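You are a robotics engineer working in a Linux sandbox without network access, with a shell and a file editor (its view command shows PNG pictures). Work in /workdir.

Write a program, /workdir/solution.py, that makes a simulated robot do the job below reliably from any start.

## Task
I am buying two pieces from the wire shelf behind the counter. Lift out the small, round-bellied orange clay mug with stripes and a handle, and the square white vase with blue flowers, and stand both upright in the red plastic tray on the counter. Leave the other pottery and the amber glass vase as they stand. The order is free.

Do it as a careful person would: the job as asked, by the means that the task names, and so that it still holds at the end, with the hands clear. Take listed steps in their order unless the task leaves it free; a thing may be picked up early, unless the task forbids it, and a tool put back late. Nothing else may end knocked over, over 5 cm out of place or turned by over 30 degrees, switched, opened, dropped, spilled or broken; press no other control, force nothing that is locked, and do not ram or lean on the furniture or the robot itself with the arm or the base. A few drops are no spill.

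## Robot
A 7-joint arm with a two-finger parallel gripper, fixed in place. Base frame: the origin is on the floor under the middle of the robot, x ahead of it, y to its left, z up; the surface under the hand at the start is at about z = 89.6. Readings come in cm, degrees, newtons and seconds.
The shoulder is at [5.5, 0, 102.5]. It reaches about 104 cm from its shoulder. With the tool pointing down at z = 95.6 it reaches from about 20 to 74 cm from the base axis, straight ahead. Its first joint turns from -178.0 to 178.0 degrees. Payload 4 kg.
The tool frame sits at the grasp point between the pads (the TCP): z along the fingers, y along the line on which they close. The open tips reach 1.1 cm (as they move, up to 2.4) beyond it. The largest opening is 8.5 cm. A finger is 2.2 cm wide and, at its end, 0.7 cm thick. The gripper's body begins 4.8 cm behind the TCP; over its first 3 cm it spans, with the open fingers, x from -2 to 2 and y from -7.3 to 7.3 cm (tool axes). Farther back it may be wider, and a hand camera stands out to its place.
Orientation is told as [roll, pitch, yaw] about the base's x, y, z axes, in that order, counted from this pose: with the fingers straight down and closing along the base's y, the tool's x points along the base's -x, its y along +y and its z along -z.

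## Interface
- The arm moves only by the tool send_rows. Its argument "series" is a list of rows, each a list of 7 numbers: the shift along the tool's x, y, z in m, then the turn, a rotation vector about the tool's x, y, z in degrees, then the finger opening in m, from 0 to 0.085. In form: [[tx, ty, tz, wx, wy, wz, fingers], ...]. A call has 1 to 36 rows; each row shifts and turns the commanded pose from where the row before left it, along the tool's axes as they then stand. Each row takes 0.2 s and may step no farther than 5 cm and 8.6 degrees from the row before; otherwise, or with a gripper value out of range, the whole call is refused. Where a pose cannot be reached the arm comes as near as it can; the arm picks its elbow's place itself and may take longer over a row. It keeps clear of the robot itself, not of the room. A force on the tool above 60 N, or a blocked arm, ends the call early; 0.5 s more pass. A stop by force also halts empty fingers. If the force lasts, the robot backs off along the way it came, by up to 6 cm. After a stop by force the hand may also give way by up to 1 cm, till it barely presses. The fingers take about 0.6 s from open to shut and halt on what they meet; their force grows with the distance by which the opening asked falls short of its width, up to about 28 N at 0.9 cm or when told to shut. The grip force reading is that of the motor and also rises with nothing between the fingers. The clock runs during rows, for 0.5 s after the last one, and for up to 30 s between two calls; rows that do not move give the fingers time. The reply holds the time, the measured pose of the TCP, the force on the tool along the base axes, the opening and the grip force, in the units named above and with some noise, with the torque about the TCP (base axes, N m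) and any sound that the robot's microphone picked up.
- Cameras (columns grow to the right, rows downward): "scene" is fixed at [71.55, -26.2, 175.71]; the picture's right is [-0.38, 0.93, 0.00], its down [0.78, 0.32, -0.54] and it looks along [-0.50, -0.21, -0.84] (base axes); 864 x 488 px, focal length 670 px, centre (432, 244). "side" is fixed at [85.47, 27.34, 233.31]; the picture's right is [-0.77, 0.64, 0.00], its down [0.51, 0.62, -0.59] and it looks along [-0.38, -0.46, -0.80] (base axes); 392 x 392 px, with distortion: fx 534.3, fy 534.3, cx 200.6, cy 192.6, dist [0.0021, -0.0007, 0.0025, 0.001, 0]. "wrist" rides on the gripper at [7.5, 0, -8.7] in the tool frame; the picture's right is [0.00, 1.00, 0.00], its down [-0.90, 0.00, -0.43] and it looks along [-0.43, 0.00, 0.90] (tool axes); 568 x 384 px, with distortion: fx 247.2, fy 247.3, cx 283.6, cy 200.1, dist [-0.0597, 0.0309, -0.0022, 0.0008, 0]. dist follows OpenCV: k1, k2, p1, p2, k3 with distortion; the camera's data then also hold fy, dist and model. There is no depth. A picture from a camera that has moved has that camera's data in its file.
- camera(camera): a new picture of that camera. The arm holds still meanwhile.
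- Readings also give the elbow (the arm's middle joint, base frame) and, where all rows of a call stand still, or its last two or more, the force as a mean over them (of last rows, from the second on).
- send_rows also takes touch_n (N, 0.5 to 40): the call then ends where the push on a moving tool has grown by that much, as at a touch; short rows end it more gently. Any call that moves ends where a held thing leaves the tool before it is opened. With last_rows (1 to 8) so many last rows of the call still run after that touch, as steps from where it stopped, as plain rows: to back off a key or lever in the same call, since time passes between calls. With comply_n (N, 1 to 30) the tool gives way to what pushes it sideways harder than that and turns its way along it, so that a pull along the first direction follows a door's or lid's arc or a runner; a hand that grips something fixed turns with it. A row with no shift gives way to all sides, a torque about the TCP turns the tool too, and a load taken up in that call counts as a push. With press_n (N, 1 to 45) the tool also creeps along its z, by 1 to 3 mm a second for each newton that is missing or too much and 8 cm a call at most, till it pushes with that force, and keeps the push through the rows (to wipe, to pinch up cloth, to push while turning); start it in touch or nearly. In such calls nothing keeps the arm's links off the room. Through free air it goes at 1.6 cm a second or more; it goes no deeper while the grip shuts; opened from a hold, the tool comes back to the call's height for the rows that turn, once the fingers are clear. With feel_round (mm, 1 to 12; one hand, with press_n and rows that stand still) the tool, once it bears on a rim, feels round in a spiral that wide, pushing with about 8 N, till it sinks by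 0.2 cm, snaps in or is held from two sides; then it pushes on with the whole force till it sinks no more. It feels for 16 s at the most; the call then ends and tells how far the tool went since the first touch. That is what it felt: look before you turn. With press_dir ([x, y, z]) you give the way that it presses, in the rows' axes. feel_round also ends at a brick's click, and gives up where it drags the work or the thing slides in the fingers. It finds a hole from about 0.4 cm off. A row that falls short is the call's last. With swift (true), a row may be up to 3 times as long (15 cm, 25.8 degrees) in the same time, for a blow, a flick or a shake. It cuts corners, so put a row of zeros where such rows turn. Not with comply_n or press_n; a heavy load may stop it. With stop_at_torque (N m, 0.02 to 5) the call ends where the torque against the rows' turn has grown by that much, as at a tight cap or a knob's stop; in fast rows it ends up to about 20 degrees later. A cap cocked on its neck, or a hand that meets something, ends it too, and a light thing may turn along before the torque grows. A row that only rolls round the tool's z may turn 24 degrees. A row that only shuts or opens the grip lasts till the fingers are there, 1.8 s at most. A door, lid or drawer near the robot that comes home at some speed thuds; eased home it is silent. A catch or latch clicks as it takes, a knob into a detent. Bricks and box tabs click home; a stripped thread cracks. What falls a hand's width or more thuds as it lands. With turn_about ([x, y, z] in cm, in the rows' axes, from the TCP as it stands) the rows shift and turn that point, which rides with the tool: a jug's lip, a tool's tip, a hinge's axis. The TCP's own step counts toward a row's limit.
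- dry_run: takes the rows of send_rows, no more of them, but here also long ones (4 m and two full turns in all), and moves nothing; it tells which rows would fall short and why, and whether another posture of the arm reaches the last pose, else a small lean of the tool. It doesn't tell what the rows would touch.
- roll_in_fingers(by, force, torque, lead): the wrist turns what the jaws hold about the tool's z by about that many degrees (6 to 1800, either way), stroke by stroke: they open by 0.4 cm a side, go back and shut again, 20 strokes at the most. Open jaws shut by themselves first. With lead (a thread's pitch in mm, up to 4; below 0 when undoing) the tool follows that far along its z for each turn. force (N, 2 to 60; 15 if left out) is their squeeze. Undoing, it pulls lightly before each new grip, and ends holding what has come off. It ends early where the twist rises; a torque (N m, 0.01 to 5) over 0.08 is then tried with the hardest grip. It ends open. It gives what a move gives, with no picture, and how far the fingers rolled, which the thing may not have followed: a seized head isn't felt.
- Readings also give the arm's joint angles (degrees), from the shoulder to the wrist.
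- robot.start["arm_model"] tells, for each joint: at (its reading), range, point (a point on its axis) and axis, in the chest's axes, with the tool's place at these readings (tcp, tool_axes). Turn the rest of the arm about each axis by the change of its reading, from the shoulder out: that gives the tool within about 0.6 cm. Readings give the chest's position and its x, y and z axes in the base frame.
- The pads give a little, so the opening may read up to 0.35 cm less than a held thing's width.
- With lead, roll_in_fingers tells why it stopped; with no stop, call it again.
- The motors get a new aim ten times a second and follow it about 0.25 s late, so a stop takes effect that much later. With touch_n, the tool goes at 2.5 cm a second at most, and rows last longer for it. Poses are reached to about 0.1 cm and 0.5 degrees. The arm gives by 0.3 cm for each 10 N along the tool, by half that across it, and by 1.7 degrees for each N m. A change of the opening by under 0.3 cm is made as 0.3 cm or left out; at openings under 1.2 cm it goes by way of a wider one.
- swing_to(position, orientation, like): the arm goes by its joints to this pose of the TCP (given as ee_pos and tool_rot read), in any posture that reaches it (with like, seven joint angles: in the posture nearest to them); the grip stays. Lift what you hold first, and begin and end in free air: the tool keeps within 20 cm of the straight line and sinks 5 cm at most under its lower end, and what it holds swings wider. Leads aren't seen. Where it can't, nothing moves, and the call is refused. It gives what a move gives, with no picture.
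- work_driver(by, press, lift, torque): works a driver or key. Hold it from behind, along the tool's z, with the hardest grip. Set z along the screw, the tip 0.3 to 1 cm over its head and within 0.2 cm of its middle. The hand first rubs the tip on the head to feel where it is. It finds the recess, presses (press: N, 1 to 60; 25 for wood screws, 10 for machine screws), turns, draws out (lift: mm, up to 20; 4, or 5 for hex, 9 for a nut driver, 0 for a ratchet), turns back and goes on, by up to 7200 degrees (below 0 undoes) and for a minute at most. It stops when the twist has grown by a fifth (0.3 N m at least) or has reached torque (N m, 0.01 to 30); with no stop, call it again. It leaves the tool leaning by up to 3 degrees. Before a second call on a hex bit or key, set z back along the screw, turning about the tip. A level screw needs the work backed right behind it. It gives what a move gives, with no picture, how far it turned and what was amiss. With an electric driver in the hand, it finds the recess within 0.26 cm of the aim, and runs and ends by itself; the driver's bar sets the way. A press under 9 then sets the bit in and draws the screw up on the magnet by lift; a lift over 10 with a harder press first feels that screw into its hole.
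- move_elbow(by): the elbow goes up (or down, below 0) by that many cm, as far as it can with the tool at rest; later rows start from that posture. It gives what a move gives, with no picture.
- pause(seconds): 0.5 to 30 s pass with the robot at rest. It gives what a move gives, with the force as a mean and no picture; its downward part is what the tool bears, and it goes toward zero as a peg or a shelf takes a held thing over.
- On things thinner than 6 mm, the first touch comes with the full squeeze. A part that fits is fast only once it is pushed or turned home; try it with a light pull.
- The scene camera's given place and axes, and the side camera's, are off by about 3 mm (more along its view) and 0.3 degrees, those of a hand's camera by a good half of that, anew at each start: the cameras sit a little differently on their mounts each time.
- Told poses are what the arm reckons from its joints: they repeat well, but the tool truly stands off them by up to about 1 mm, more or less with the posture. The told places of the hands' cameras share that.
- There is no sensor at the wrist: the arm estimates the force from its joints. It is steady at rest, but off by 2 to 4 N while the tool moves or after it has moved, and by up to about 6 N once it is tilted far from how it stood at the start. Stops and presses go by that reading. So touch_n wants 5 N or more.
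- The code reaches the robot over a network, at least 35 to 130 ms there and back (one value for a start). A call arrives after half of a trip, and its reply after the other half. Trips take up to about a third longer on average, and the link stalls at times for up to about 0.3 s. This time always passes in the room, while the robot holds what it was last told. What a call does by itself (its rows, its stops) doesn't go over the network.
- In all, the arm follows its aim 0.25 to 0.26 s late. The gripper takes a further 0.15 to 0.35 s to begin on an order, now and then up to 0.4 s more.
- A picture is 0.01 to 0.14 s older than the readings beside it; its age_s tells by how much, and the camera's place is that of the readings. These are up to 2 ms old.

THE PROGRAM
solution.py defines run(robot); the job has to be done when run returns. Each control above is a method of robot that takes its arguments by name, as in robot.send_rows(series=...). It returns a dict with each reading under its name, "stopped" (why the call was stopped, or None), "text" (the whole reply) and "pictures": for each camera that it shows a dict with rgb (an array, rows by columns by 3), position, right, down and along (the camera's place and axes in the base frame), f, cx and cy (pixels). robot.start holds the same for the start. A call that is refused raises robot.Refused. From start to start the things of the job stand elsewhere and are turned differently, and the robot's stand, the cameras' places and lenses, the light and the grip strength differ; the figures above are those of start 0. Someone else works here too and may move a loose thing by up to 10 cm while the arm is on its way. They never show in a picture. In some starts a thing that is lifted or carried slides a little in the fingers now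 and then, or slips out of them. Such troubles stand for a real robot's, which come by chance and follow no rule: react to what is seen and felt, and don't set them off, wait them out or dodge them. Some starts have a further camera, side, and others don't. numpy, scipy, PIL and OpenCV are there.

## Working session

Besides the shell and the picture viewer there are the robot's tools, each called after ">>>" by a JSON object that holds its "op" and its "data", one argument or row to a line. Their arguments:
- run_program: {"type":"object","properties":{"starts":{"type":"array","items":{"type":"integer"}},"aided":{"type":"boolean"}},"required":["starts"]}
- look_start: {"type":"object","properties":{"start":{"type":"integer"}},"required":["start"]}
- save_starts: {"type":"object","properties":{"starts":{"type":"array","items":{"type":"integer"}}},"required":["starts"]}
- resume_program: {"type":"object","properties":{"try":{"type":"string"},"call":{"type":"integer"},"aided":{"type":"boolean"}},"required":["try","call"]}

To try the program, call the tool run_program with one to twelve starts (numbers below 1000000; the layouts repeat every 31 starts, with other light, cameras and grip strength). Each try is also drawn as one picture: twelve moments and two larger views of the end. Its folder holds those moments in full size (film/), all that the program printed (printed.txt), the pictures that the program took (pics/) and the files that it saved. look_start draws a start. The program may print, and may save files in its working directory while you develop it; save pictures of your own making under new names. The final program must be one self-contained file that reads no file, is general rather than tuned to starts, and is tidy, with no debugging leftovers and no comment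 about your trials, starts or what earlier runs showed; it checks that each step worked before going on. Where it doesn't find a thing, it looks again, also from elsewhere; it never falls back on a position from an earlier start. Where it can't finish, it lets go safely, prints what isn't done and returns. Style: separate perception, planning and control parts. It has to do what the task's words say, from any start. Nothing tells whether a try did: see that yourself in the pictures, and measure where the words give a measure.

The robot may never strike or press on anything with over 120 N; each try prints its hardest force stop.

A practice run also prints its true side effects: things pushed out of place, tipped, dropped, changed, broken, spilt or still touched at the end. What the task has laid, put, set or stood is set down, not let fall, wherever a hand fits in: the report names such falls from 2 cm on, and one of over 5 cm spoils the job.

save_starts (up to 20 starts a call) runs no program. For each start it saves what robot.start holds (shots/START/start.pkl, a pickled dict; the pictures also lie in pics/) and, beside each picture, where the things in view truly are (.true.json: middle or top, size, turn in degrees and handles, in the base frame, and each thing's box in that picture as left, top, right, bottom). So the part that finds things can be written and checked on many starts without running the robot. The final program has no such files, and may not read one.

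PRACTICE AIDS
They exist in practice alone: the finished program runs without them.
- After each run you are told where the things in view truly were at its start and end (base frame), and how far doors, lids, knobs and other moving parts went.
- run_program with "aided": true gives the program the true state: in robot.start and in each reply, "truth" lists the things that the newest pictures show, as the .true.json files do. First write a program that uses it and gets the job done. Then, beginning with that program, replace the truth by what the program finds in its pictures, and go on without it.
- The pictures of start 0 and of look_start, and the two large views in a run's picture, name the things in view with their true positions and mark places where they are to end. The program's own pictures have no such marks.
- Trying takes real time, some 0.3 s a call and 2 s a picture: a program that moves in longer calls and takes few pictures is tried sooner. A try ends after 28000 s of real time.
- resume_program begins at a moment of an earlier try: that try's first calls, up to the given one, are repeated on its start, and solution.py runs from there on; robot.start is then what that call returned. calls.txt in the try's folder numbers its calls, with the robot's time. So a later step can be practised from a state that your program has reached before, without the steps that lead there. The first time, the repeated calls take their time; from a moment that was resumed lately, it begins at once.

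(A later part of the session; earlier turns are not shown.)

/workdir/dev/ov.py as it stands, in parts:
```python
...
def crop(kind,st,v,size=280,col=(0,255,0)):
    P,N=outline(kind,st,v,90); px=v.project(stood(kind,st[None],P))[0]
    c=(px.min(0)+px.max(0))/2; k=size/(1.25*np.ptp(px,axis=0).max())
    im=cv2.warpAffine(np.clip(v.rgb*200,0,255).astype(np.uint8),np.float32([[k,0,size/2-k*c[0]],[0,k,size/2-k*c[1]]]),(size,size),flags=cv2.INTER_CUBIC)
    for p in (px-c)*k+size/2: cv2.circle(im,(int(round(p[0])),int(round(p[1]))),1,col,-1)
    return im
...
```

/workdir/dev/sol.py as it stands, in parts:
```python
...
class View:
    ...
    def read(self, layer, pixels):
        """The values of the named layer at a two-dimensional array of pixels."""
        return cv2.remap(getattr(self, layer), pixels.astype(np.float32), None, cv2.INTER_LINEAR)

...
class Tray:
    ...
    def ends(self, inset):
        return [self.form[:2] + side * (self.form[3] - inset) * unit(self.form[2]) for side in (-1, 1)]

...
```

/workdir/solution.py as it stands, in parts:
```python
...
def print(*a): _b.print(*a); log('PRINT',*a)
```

View /workdir/runs/034_start636/film.png

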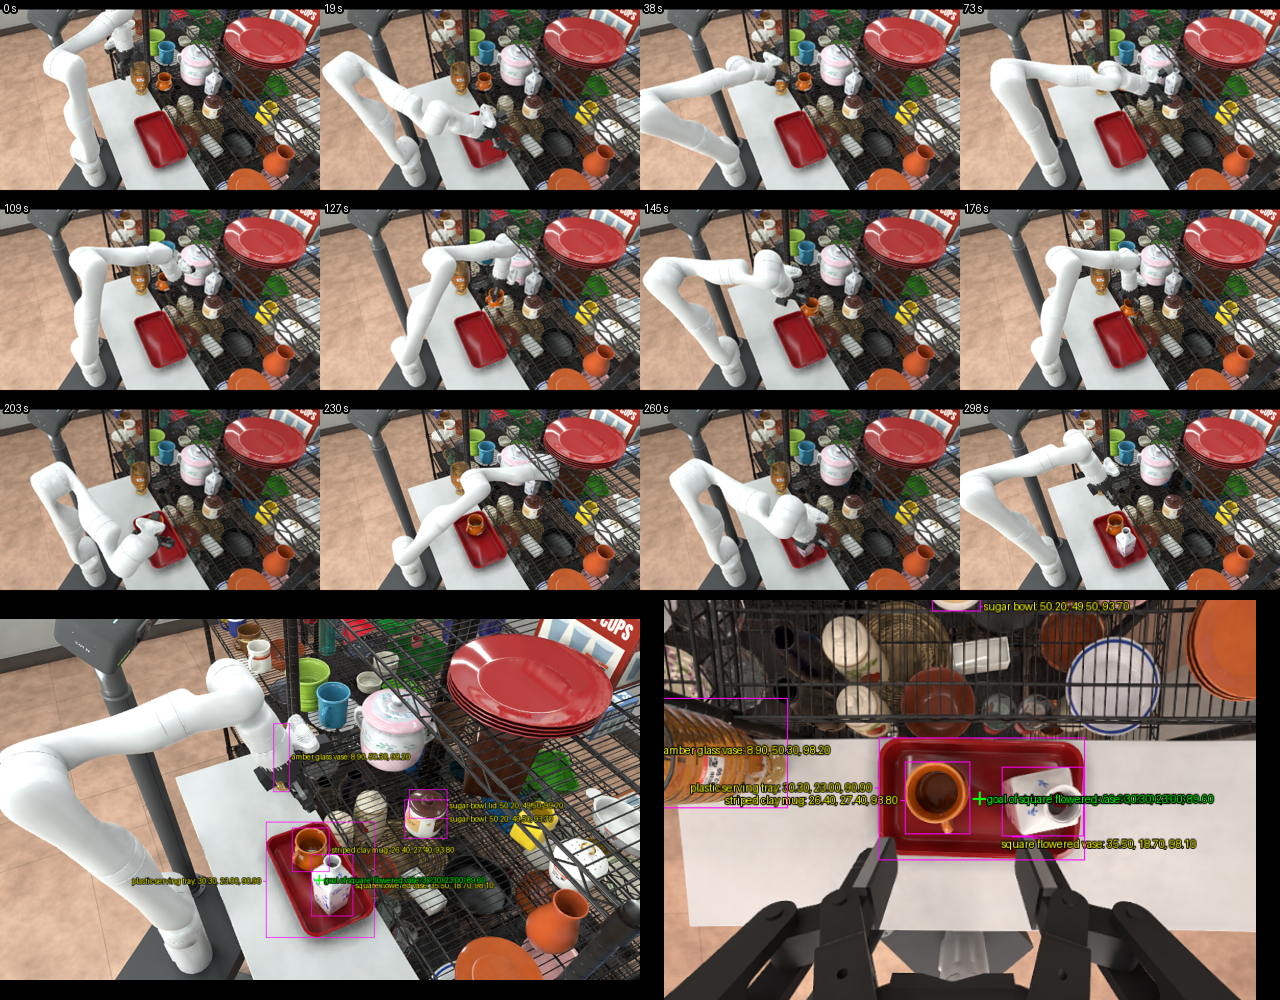

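```bash
cd /workdir && awk '/choose_grip/{f=1} f' runs/033_start620/log.txt | grep -v "sweep/\|pic " | cut -c1-200 | sed 's/ q \[[^]]*\]//' | head -36; grep -h REFUSED runs/03[34]_*/log.txt | cut -c1-220
```

```text
  > choose_grip [-47.48,8.32,7.66,180.0,65.0] -0.07 (8.1s)
59 attempt/transfer/set_fingers/_call t 106.2 [20.0,11.0,28.0,82.2,52.0] F [-0.6,-0.6,-1.3] w 8.52 0.0  
60 transfer/travel/swing/_call t 108.9 [8.1,10.5,24.6,100.9,54.6] F [-4.2,-1.3,-1.3] w 8.52 0.1  
61 transfer/travel/swing/_call t 111.0 [-4.6,9.9,21.0,120.9,57.1] F [-2.2,-2.1,-1.7] w 8.52 0.0  
62 transfer/travel/swing/_call t 112.5 [-17.4,9.4,17.2,141.2,59.8] F [-2.2,-1.2,-2.5] w 8.52 0.0  
63 transfer/travel/swing/_call t 114.5 [-30.1,8.9,13.7,161.1,62.7] F [-2.5,1.1,-1.4] w 8.52 0.0  
64 travel/move/<genexpr>/_call t 116.8 [-42.0,8.2,10.1,180.3,64.7] F [-3.1,-0.5,-0.7] w 8.52 0.0  
  > sighted_shift [0.3,0.18,-0.19] 0.48 (0.0s)
66 grasp/move/<genexpr>/_call t 118.9 [-44.5,8.5,8.8,179.8,65.2] F [-2.0,-1.1,-1.3] w 8.52 0.1  
  > sighted_shift [0.04,-0.03,-0.02] 0.51 (0.0s)
68 grasp/move/<genexpr>/_call t 120.9 [-47.1,8.5,7.4,179.8,64.9] F [-0.4,-1.1,-1.6] w 8.52 0.0  
  > sighted_shift [-0.1,-0.03,0.04] 0.43 (0.0s)
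70 grasp/grip/set_fingers/_call t 123.8 [-47.1,8.5,7.4,180.3,65.0] F [-1.3,-1.4,-0.6] w 7.56 31.3  
71 grasp/grip/set_fingers/_call t 124.8 [-47.2,8.5,7.4,180.2,65.0] F [-1.4,-2.2,0.6] w 7.56 20.0  
  > follow_tray tray [-20.1,-6.4,1.1,16.4,9.5,3.3] (0.1s)
  > carry_route path47->[-11.7,-6.2,10.6,175.9,65.0] 0.45 (1.7s)
74 carry/move/<genexpr>/_call t 128.5 [-47.1,8.5,9.8,180.3,64.9] F [-2.1,-1.3,-3.8] w 7.56 19.8  
  > slide [-0.01,0.03,0.16] 0.95
76 carry/move/<genexpr>/_call t 130.8 [-37.0,10.1,10.5,185.4,65.0] F [-1.5,-1.7,-5.1] w 7.48 18.3  
  > slide [-0.34,-0.02,0.31] 0.76
78 carry/move/<genexpr>/_call t 132.8 [-25.2,9.5,11.5,189.4,65.1] F [-2.1,-2.6,-4.3] w 7.48 17.1  
  > slide [-0.92,0.08,4.7] 0.55
  > slide [-0.92,0.09,4.53] 0.55
81 lower/move/<genexpr>/_call t 137.2 [-25.3,9.6,8.4,189.4,65.1] F [-0.1,0.5,-1.8] w 7.48 17.0 stopped in row 18: the force on the tool changed by as much as was ask 
82 attempt/transfer/set_fingers/_call t 138.6 [-25.3,9.6,8.4,189.4,65.1] F [-0.4,0.3,-1.7] w 8.52 0.0  
83 draw_back/move/<genexpr>/_call t 140.9 [-19.8,10.4,10.9,189.4,65.1] F [-1.8,-0.5,-2.1] w 8.52 0.1  
84 travel/move/<genexpr>/_call t 143.4 [-9.9,5.0,17.4,174.2,59.9] F [-1.8,0.2,-2.0] w 8.52 0.0  
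  > route path36->[-27.2,-7.3,33.4,84.0,30.0] 3.30 (1.4s)
  > follow_tray tray [-20.1,-6.4,1.1,16.4,9.5,3.3] (0.2s)
  > find_standing  mug [-26.13,9.63,4.25,186.3,0.0,0.0,1.01] m0.48 (0.7s)
  > find_piece  mug [-26.13,9.63,4.25,186.3,0.0,0.0,1.01] m0.48 (7.3s)
  > carry_route path25->[-11.9,-6.2,10.6,150.9,5.0] 2.70 (1.6s)
  > choose_grip [-26.14,9.63,7.53,155.0,5.0] 2.70 (1.7s)
97 attempt/transfer/set_fingers/_call t 174.1 [-42.3,-12.2,24.0,73.9,54.2] F [-1.2,0.6,-0.4] w 8.52 0.1  
  > route path45->[-25.7,9.4,13.5,155.0,5.0] 2.28 (1.4s)
98 transfer/travel/swing/_call t 177.9 [-35.8,-5.6,26.9,90.6,44.6] F [-2.7,-0.4,-2.7] w 8.52 0.2  
24 sweep/travel/swing/_call REFUSED it found no way there; nothing moved
139 sweep/travel/swing/_call REFUSED it found no way there; nothing moved
183 sweep/travel/swing/_call REFUSED it found no way there; nothing moved
138 sweep/travel/swing/_call REFUSED it found no way there; nothing moved
98 sweep/travel/swing/_call REFUSED it found no way there; nothing moved
146 sweep/travel/swing/_call REFUSED it found no way there; nothing moved
```

View /workdir/runs/033_start620/film.png

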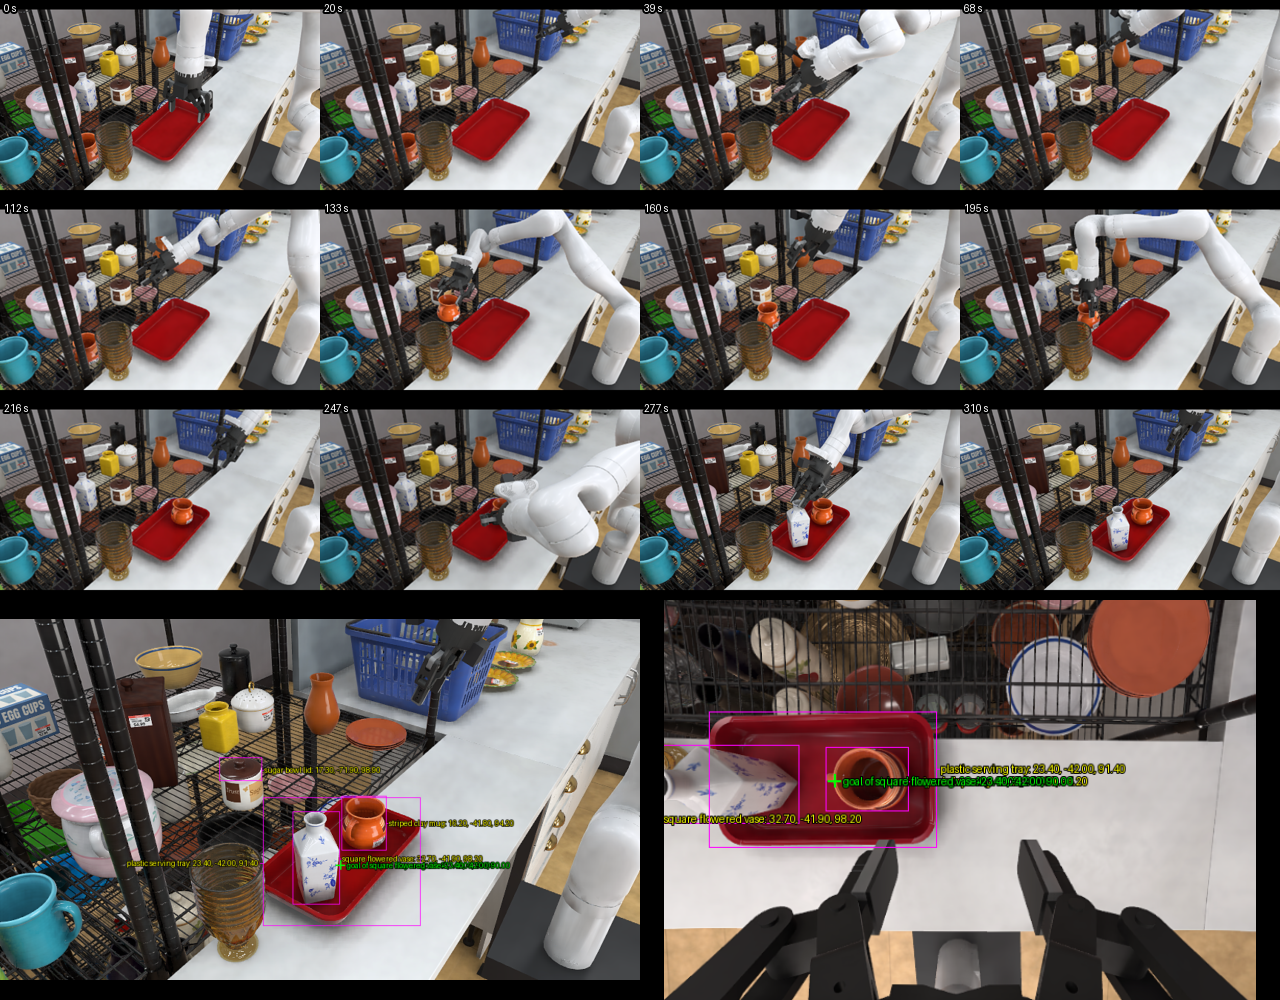

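```bash
cd /workdir && cp dev/sol.py solution.py && python -c "import ast,sys; ast.parse(open('solution.py').read()); print('ok')" && grep -nE "open\(|pickle|truth|harness|TODO|debug" solution.py; md5sum solution.py
```

```text
ok
406e78366bf6eafb65dd6166f7fb7b54  solution.py
```

>>> {"op": "run_program", "data": {
  "starts": [20,21,22,23,24,25,26,27,28,29,30],
  "aided": false
}}

```text
start 20: the program ran to its end; ended at 353 s after 190 calls; force stops 0; side effects: none; picture: runs/035_start20/film.png
truly, at the start (base frame, cm): striped clay mug middle [22.7, 58.0, 93.4], turned -52.0 degrees; red tray top [23.0, 24.7, 89.6], turned -12.0 degrees; square flowered vase middle [46.6, 63.3, 97.8], turned -27.0 degrees; amber glass vase middle [8.8, 49.4, 98.2], turned -43.0 degrees; plastic serving tray middle [23.0, 24.7, 91.0], turned -12.0 degrees
truly, at the end (base frame, cm): striped clay mug middle [15.4, 25.5, 93.8], turned -23.0 degrees; red tray top [23.0, 24.7, 89.6], turned -12.0 degrees; square flowered vase middle [30.7, 23.2, 98.2], turned -12.0 degrees; plastic serving tray middle [23.0, 24.7, 91.0], turned -12.0 degrees; amber glass vase middle [8.8, 49.4, 98.2], turned -43.0 degrees; sugar bowl lid middle [50.1, 48.7, 99.3], turned -43.0 degrees; sugar bowl middle [50.1, 48.7, 93.7], turned -43.0 degrees; stacked dinner plate middle [60.7, 30.7, 148.5], turned -43.0 degrees
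The striped mug: it slipped out of the fingers. Looking again.
The flowered vase: it slipped out of the fingers. Looking again.
The striped mug stands in the tray.
The flowered vase stands in the tray.

start 21: the program ran to its end; ended at 266 s after 150 calls; force stops 0; side effects: none; picture: runs/035_start21/film.png
truly, at the start (base frame, cm): striped clay mug middle [30.2, 58.1, 93.6], turned -59.0 degrees; red tray top [40.6, 16.3, 89.8], turned -109.0 degrees; square flowered vase middle [55.6, 65.2, 98.0], turned -31.0 degrees; plastic serving tray middle [40.6, 16.3, 91.1], turned -109.0 degrees
truly, at the end (base frame, cm): striped clay mug middle [38.5, 8.7, 94.0], turned -90.0 degrees; red tray top [40.6, 16.3, 89.8], turned -109.0 degrees; square flowered vase middle [43.3, 23.3, 98.4], turned -27.0 degrees; plastic serving tray middle [40.6, 16.3, 91.1], turned -109.0 degrees; amber glass vase middle [17.0, 54.0, 98.4], turned -47.0 degrees; sugar bowl lid middle [58.2, 50.5, 99.0], turned -47.0 degrees; sugar bowl middle [58.2, 50.5, 93.7], turned -47.0 degrees; stacked dinner plate middle [67.5, 31.8, 148.6], turned -47.0 degrees
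The striped mug stands in the tray.
The flowered vase stands in the tray.

start 22: the program ran to its end; ended at 375 s after 201 calls; force stops 0; side effects: none; picture: runs/035_start22/film.png
truly, at the start (base frame, cm): striped clay mug middle [25.6, 54.5, 95.1], turned -53.0 degrees; red tray top [23.9, 18.0, 91.3], turned 126.0 degrees; square flowered vase middle [55.8, 52.8, 99.2], turned -34.0 degrees; plastic serving tray middle [23.9, 18.0, 92.7], turned 126.0 degrees; amber glass vase middle [16.8, 43.4, 99.7], turned -50.0 degrees; sugar bowl lid middle [57.7, 38.0, 100.3], turned -50.0 degrees; sugar bowl middle [57.7, 38.0, 95.1], turned -50.0 degrees; tureen lid middle [44.7, 63.6, 108.4], turned -4.0 degrees; small apple canister lid middle [33.1, 46.2, 75.8], turned -50.0 degrees; flowered tureen middle [44.8, 63.6, 98.5], turned -5.0 degrees
truly, at the end (base frame, cm): striped clay mug middle [28.5, 11.8, 95.5], turned -46.0 degrees; red tray top [23.9, 18.0, 91.3], turned 126.0 degrees; square flowered vase middle [19.7, 24.3, 99.7], turned 14.0 degrees; plastic serving tray middle [23.9, 18.0, 92.7], turned 126.0 degrees; amber glass vase middle [16.8, 43.4, 99.7], turned -50.0 degrees; sugar bowl lid middle [57.7, 38.0, 100.3], turned -50.0 degrees; sugar bowl middle [57.7, 38.0, 95.1], turned -50.0 degrees
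The striped mug: it slipped out of the fingers. Looking again.
The striped mug: it slipped out of the fingers. Looking again.
The striped mug stands in the tray.
The flowered vase stands in the tray.

start 23: the program ran to its end; ended at 262 s after 147 calls; force stops 0; side effects: none; picture: runs/035_start23/film.png
truly, at the start (base frame, cm): striped clay mug middle [33.3, 48.5, 94.3], turned 133.0 degrees; red tray top [34.6, 16.4, 90.4], turned -142.0 degrees; square flowered vase middle [45.0, 68.7, 98.5], turned -26.0 degrees; plastic serving tray middle [34.6, 16.4, 91.7], turned -142.0 degrees
truly, at the end (base frame, cm): striped clay mug middle [28.9, 12.7, 94.6], turned 168.0 degrees; red tray top [34.6, 16.4, 90.4], turned -142.0 degrees; square flowered vase middle [39.6, 20.6, 98.9], turned -27.0 degrees; plastic serving tray middle [34.6, 16.4, 91.7], turned -142.0 degrees; sugar bowl lid middle [48.8, 54.3, 99.6], turned -42.0 degrees; amber glass vase middle [7.6, 54.2, 98.9], turned -42.0 degrees; sugar bowl middle [48.8, 54.3, 94.3], turned -42.0 degrees
The striped mug stands in the tray.
The flowered vase stands in the tray.

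start 24: the program ran to its end; ended at 312 s after 172 calls; force stops 0; side effects: none; picture: runs/035_start24/film.png
truly, at the start (base frame, cm): striped clay mug middle [26.8, 60.3, 95.2], turned -55.0 degrees; red tray top [38.2, 4.8, 91.4], turned -104.0 degrees; square flowered vase middle [66.1, 46.0, 99.2], turned 111.0 degrees; amber glass vase middle [12.5, 52.6, 99.6], turned -46.0 degrees
truly, at the end (base frame, cm): striped clay mug middle [36.8, -3.6, 95.6], turned -71.0 degrees; red tray top [38.2, 4.8, 91.4], turned -104.0 degrees; square flowered vase middle [40.3, 12.5, 99.6], turned 153.0 degrees; plastic serving tray middle [38.2, 4.8, 92.8], turned -104.0 degrees; sugar bowl lid middle [53.6, 49.6, 100.8], turned -46.0 degrees; amber glass vase middle [12.5, 52.6, 99.6], turned -46.0 degrees; sugar bowl middle [53.6, 49.6, 95.4], turned -46.0 degrees; stacked dinner plate middle [63.3, 31.0, 150.2], turned -46.0 degrees; stacked dinner plate middle [63.3, 31.0, 150.8], turned -46.0 degrees
The striped mug: it is no longer where it was. Looking again.
The striped mug stands in the tray.
The flowered vase stands in the tray.

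start 25: the program ran to its end; ended at 242 s after 143 calls; force stops 0; side effects: none; picture: runs/035_start25/film.png
truly, at the start (base frame, cm): striped clay mug middle [32.0, 53.7, 93.7], turned -135.0 degrees; red tray top [23.4, 28.0, 89.9], turned 60.0 degrees; square flowered vase middle [54.1, 63.5, 98.2], turned -29.0 degrees; plastic serving tray middle [23.4, 28.0, 91.1], turned 60.0 degrees; amber glass vase middle [16.0, 50.7, 98.7], turned -45.0 degrees; sugar bowl lid middle [57.3, 48.9, 99.0], turned -45.0 degrees; small apple canister lid middle [32.1, 54.9, 75.0], turned -45.0 degrees; sugar bowl middle [57.3, 48.9, 93.7], turned -45.0 degrees
truly, at the end (base frame, cm): striped clay mug middle [19.3, 22.6, 94.1], turned -172.0 degrees; red tray top [23.4, 28.0, 89.9], turned 60.0 degrees; square flowered vase middle [26.7, 33.9, 98.6], turned -10.0 degrees; plastic serving tray middle [23.4, 28.0, 91.1], turned 60.0 degrees; amber glass vase middle [16.0, 50.7, 98.7], turned -45.0 degrees; sugar bowl lid middle [57.3, 48.9, 99.0], turned -45.0 degrees; sugar bowl middle [57.3, 48.9, 93.7], turned -45.0 degrees
The striped mug stands in the tray.
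The flowered vase stands in the tray.

start 26: the program ran to its end; ended at 296 s after 166 calls; force stops 0; side effects: none; picture: runs/035_start26/film.png
truly, at the start (base frame, cm): striped clay mug middle [29.1, 49.7, 94.8], turned -39.0 degrees; red tray top [33.3, 15.6, 90.9], turned 4.0 degrees; square flowered vase middle [44.8, 66.7, 99.3], turned -26.0 degrees; plastic serving tray middle [33.3, 15.6, 92.2], turned 4.0 degrees; stacked dinner plate middle [59.9, 34.6, 149.8], turned -42.0 degrees; stacked dinner plate middle [59.9, 34.6, 150.6], turned -42.0 degrees; stacked dinner plate middle [59.9, 34.6, 151.3], turned -42.0 degrees; stacked dinner plate middle [59.9, 34.6, 152.0], turned -42.0 degrees
truly, at the end (base frame, cm): striped clay mug middle [27.3, 15.3, 95.1], turned -12.0 degrees; red tray top [33.3, 15.6, 90.9], turned 4.0 degrees; square flowered vase middle [39.5, 16.6, 99.7], turned -33.0 degrees; plastic serving tray middle [33.3, 15.6, 92.2], turned 4.0 degrees; amber glass vase middle [7.5, 51.7, 99.8], turned -42.0 degrees; sugar bowl lid middle [48.8, 52.3, 100.2], turned -42.0 degrees; sugar bowl middle [48.8, 52.3, 94.9], turned -42.0 degrees; stacked dinner plate middle [59.9, 34.6, 149.8], turned -42.0 degrees
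The striped mug: it is no longer where it was. Looking again.
The striped mug stands in the tray.
The flowered vase stands in the tray.

start 27: the program ran to its end; ended at 304 s after 170 calls; force stops 0; side effects: none; picture: runs/035_start27/film.png
truly, at the start (base frame, cm): striped clay mug middle [25.0, 52.4, 94.9], turned -35.0 degrees; red tray top [42.2, 0.6, 91.1], turned 114.0 degrees; square flowered vase middle [58.4, 57.2, 99.2], turned -122.0 degrees; sugar bowl lid middle [55.4, 44.3, 100.0], turned -45.0 degrees; sugar bowl middle [55.4, 44.3, 94.9], turned -45.0 degrees; plastic serving tray middle [42.2, 0.6, 92.5], turned 114.0 degrees; amber glass vase middle [14.1, 46.0, 99.7], turned -45.0 degrees; tureen lid middle [40.1, 68.6, 108.9], turned 1.0 degrees
truly, at the end (base frame, cm): striped clay mug middle [40.2, 7.4, 95.3], turned -44.0 degrees; red tray top [42.2, 0.6, 91.1], turned 114.0 degrees; square flowered vase middle [45.5, -7.2, 99.6], turned 167.0 degrees; amber glass vase middle [14.1, 46.0, 99.7], turned -45.0 degrees; plastic serving tray middle [42.2, 0.6, 92.5], turned 114.0 degrees; sugar bowl lid middle [55.4, 44.3, 100.0], turned -45.0 degrees; sugar bowl middle [55.4, 44.3, 94.9], turned -45.0 degrees
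The striped mug: it is no longer where it was. Looking again.
The striped mug stands in the tray.
The flowered vase stands in the tray.

start 28: the program ran to its end; ended at 272 s after 151 calls; force stops 0; side effects: none; picture: runs/035_start28/film.png
truly, at the start (base frame, cm): striped clay mug middle [29.4, 61.1, 94.1], turned -56.0 degrees; red tray top [34.2, 13.7, 90.3], turned -172.0 degrees; square flowered vase middle [53.5, 65.1, 98.2], turned -31.0 degrees; amber glass vase middle [15.1, 53.4, 98.6], turned -47.0 degrees; plastic serving tray middle [34.2, 13.7, 91.6], turned -172.0 degrees
truly, at the end (base frame, cm): striped clay mug middle [27.8, 12.2, 94.5], turned -43.0 degrees; red tray top [34.2, 13.7, 90.3], turned -172.0 degrees; square flowered vase middle [41.6, 14.8, 98.6], turned -25.0 degrees; plastic serving tray middle [34.2, 13.7, 91.6], turned -172.0 degrees; amber glass vase middle [15.1, 53.4, 98.6], turned -47.0 degrees; sugar bowl lid middle [56.2, 50.4, 99.2], turned -47.0 degrees; sugar bowl middle [56.2, 50.4, 94.0], turned -47.0 degrees; stacked dinner plate middle [65.8, 31.8, 149.1], turned -47.0 degrees
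The striped mug stands in the tray.
The flowered vase stands in the tray.

start 29: the program ran to its end; ended at 289 s after 161 calls; force stops 0; side effects: none; picture: runs/035_start29/film.png
truly, at the start (base frame, cm): striped clay mug middle [37.3, 54.4, 93.3], turned -60.0 degrees; red tray top [33.9, 9.3, 89.5], turned -55.0 degrees; square flowered vase middle [53.1, 34.2, 97.8], turned -104.0 degrees; amber glass vase middle [22.4, 47.8, 98.3], turned -51.0 degrees
truly, at the end (base frame, cm): striped clay mug middle [30.7, 14.8, 93.7], turned -28.0 degrees; red tray top [33.9, 9.3, 89.5], turned -55.0 degrees; square flowered vase middle [38.2, 3.5, 98.2], turned -61.0 degrees; plastic serving tray middle [33.9, 9.3, 90.8], turned -55.0 degrees; amber glass vase middle [22.4, 47.8, 98.3], turned -51.0 degrees; sugar bowl lid middle [63.2, 41.7, 99.1], turned -51.0 degrees; sugar bowl middle [63.2, 41.7, 93.6], turned -51.0 degrees
The striped mug: it is no longer where it was. Looking again.
The striped mug stands in the tray.
The flowered vase stands in the tray.

start 30: the program ran to its end; ended at 256 s after 148 calls; force stops 0; side effects: none; picture: runs/035_start30/film.png
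truly, at the start (base frame, cm): striped clay mug middle [34.2, 53.1, 94.7], turned -44.0 degrees; red tray top [43.1, 18.7, 90.8], turned -55.0 degrees; square flowered vase middle [51.5, 66.8, 98.8], turned -29.0 degrees; amber glass vase middle [13.4, 54.0, 99.3], turned -45.0 degrees
truly, at the end (base frame, cm): striped clay mug middle [39.9, 23.8, 95.0], turned -52.0 degrees; red tray top [43.1, 18.7, 90.8], turned -55.0 degrees; square flowered vase middle [47.3, 13.4, 99.2], turned -41.0 degrees; plastic serving tray middle [43.1, 18.7, 92.1], turned -55.0 degrees; amber glass vase middle [13.4, 54.0, 99.3], turned -45.0 degrees; sugar bowl lid middle [54.6, 52.2, 99.9], turned -45.0 degrees; sugar bowl middle [54.6, 52.2, 94.7], turned -45.0 degrees
The striped mug stands in the tray.
The flowered vase stands in the tray.
```

```bash
cd /workdir && python - <<'E'
from PIL import Image, ImageDraw
W,H=400,238
sheet=Image.new('RGB',(4*W,3*H))
for i,s in enumerate(range(20,31)):
    im=Image.open(f'runs/035_start{s}/film.png').convert('RGB')
    c=im.crop((0,618,640,982)).resize((W,H))
    ImageDraw.Draw(c).text((4,4),str(s),fill=(0,255,255))
    sheet.paste(c,(i%4*W,i//4*H))
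sheet.save('dev/v/ends.png')
a=[Image.open(f'runs/035_start{s}/film.png').convert('RGB').crop((0,0,1280,600)) for s in (20,22)]
b=Image.new('RGB',(1280,1200)); b.paste(a[0],(0,0)); b.paste(a[1],(0,600)); b.save('dev/v/slips.png')
E
ls runs/035_start20; grep -ihE "left the tool|thud|sound" runs/035_start*/calls.txt | cut -c1-220; md5sum solution.py dev/sol.py
```

```text
calls.txt
film
film.png
pics
printed.txt
solution.py
406e78366bf6eafb65dd6166f7fb7b54  solution.py
406e78366bf6eafb65dd6166f7fb7b54  dev/sol.py
```

View /workdir/dev/v/ends.png

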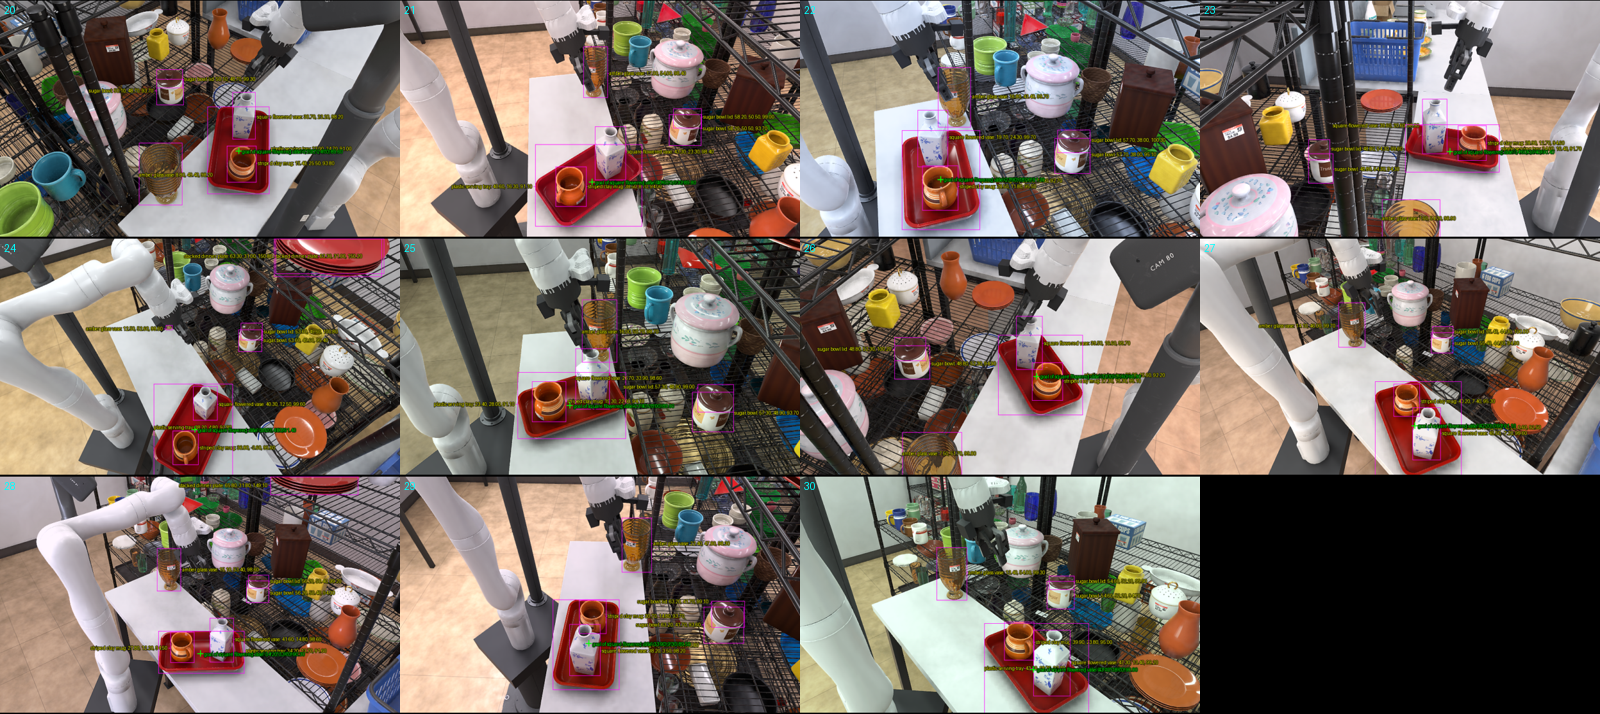

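View /workdir/dev/v/slips.png

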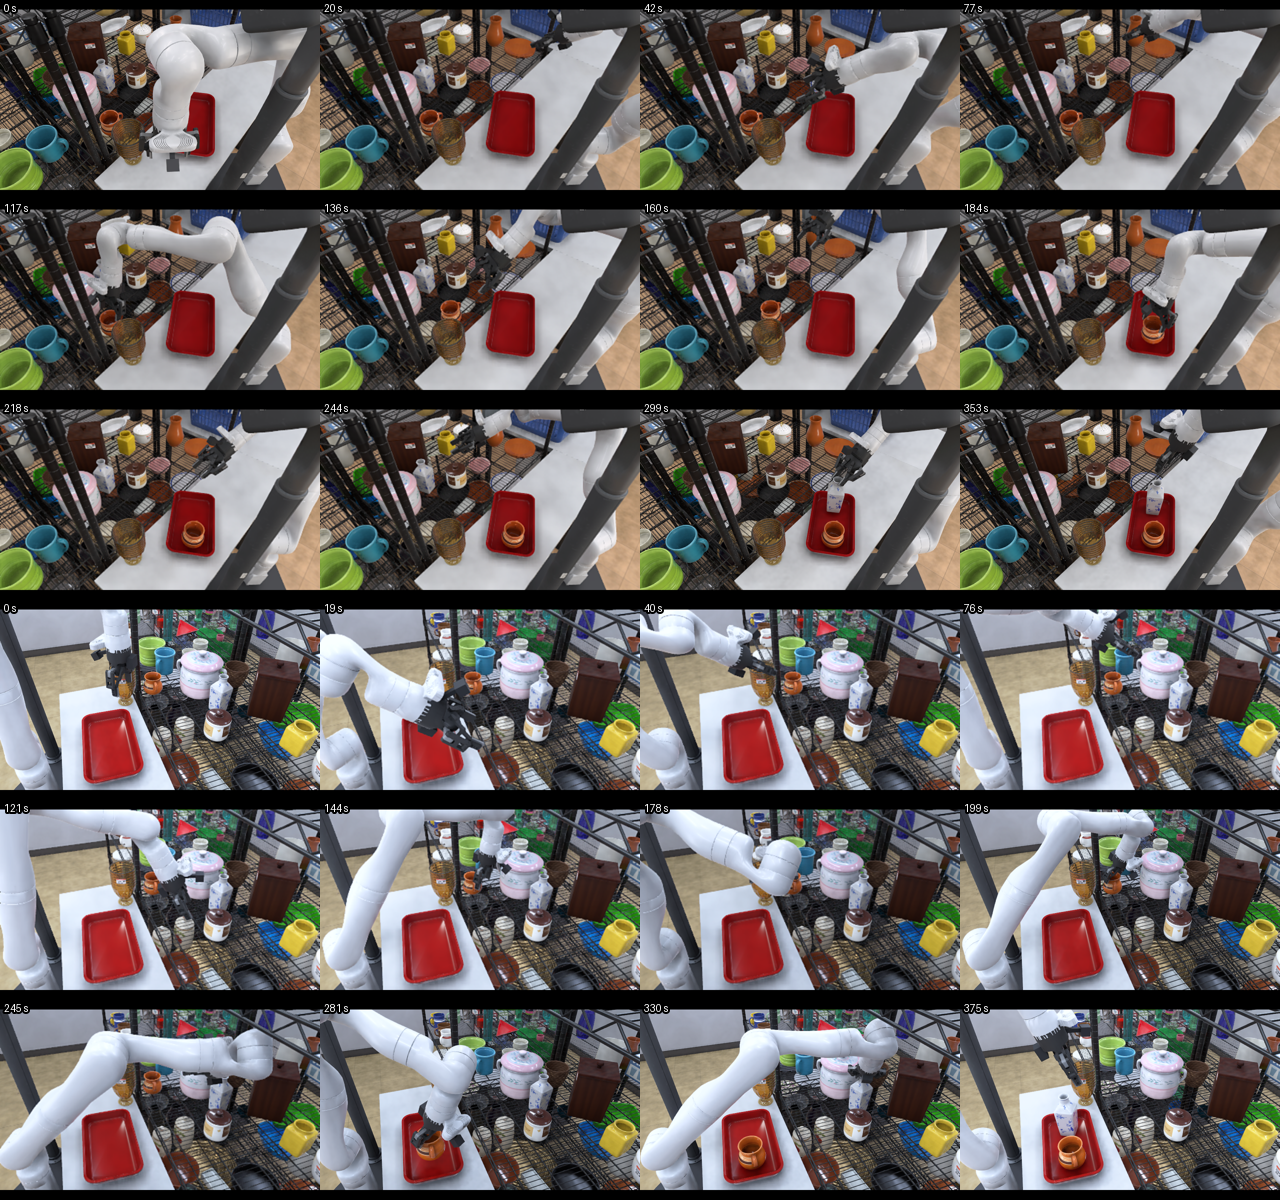

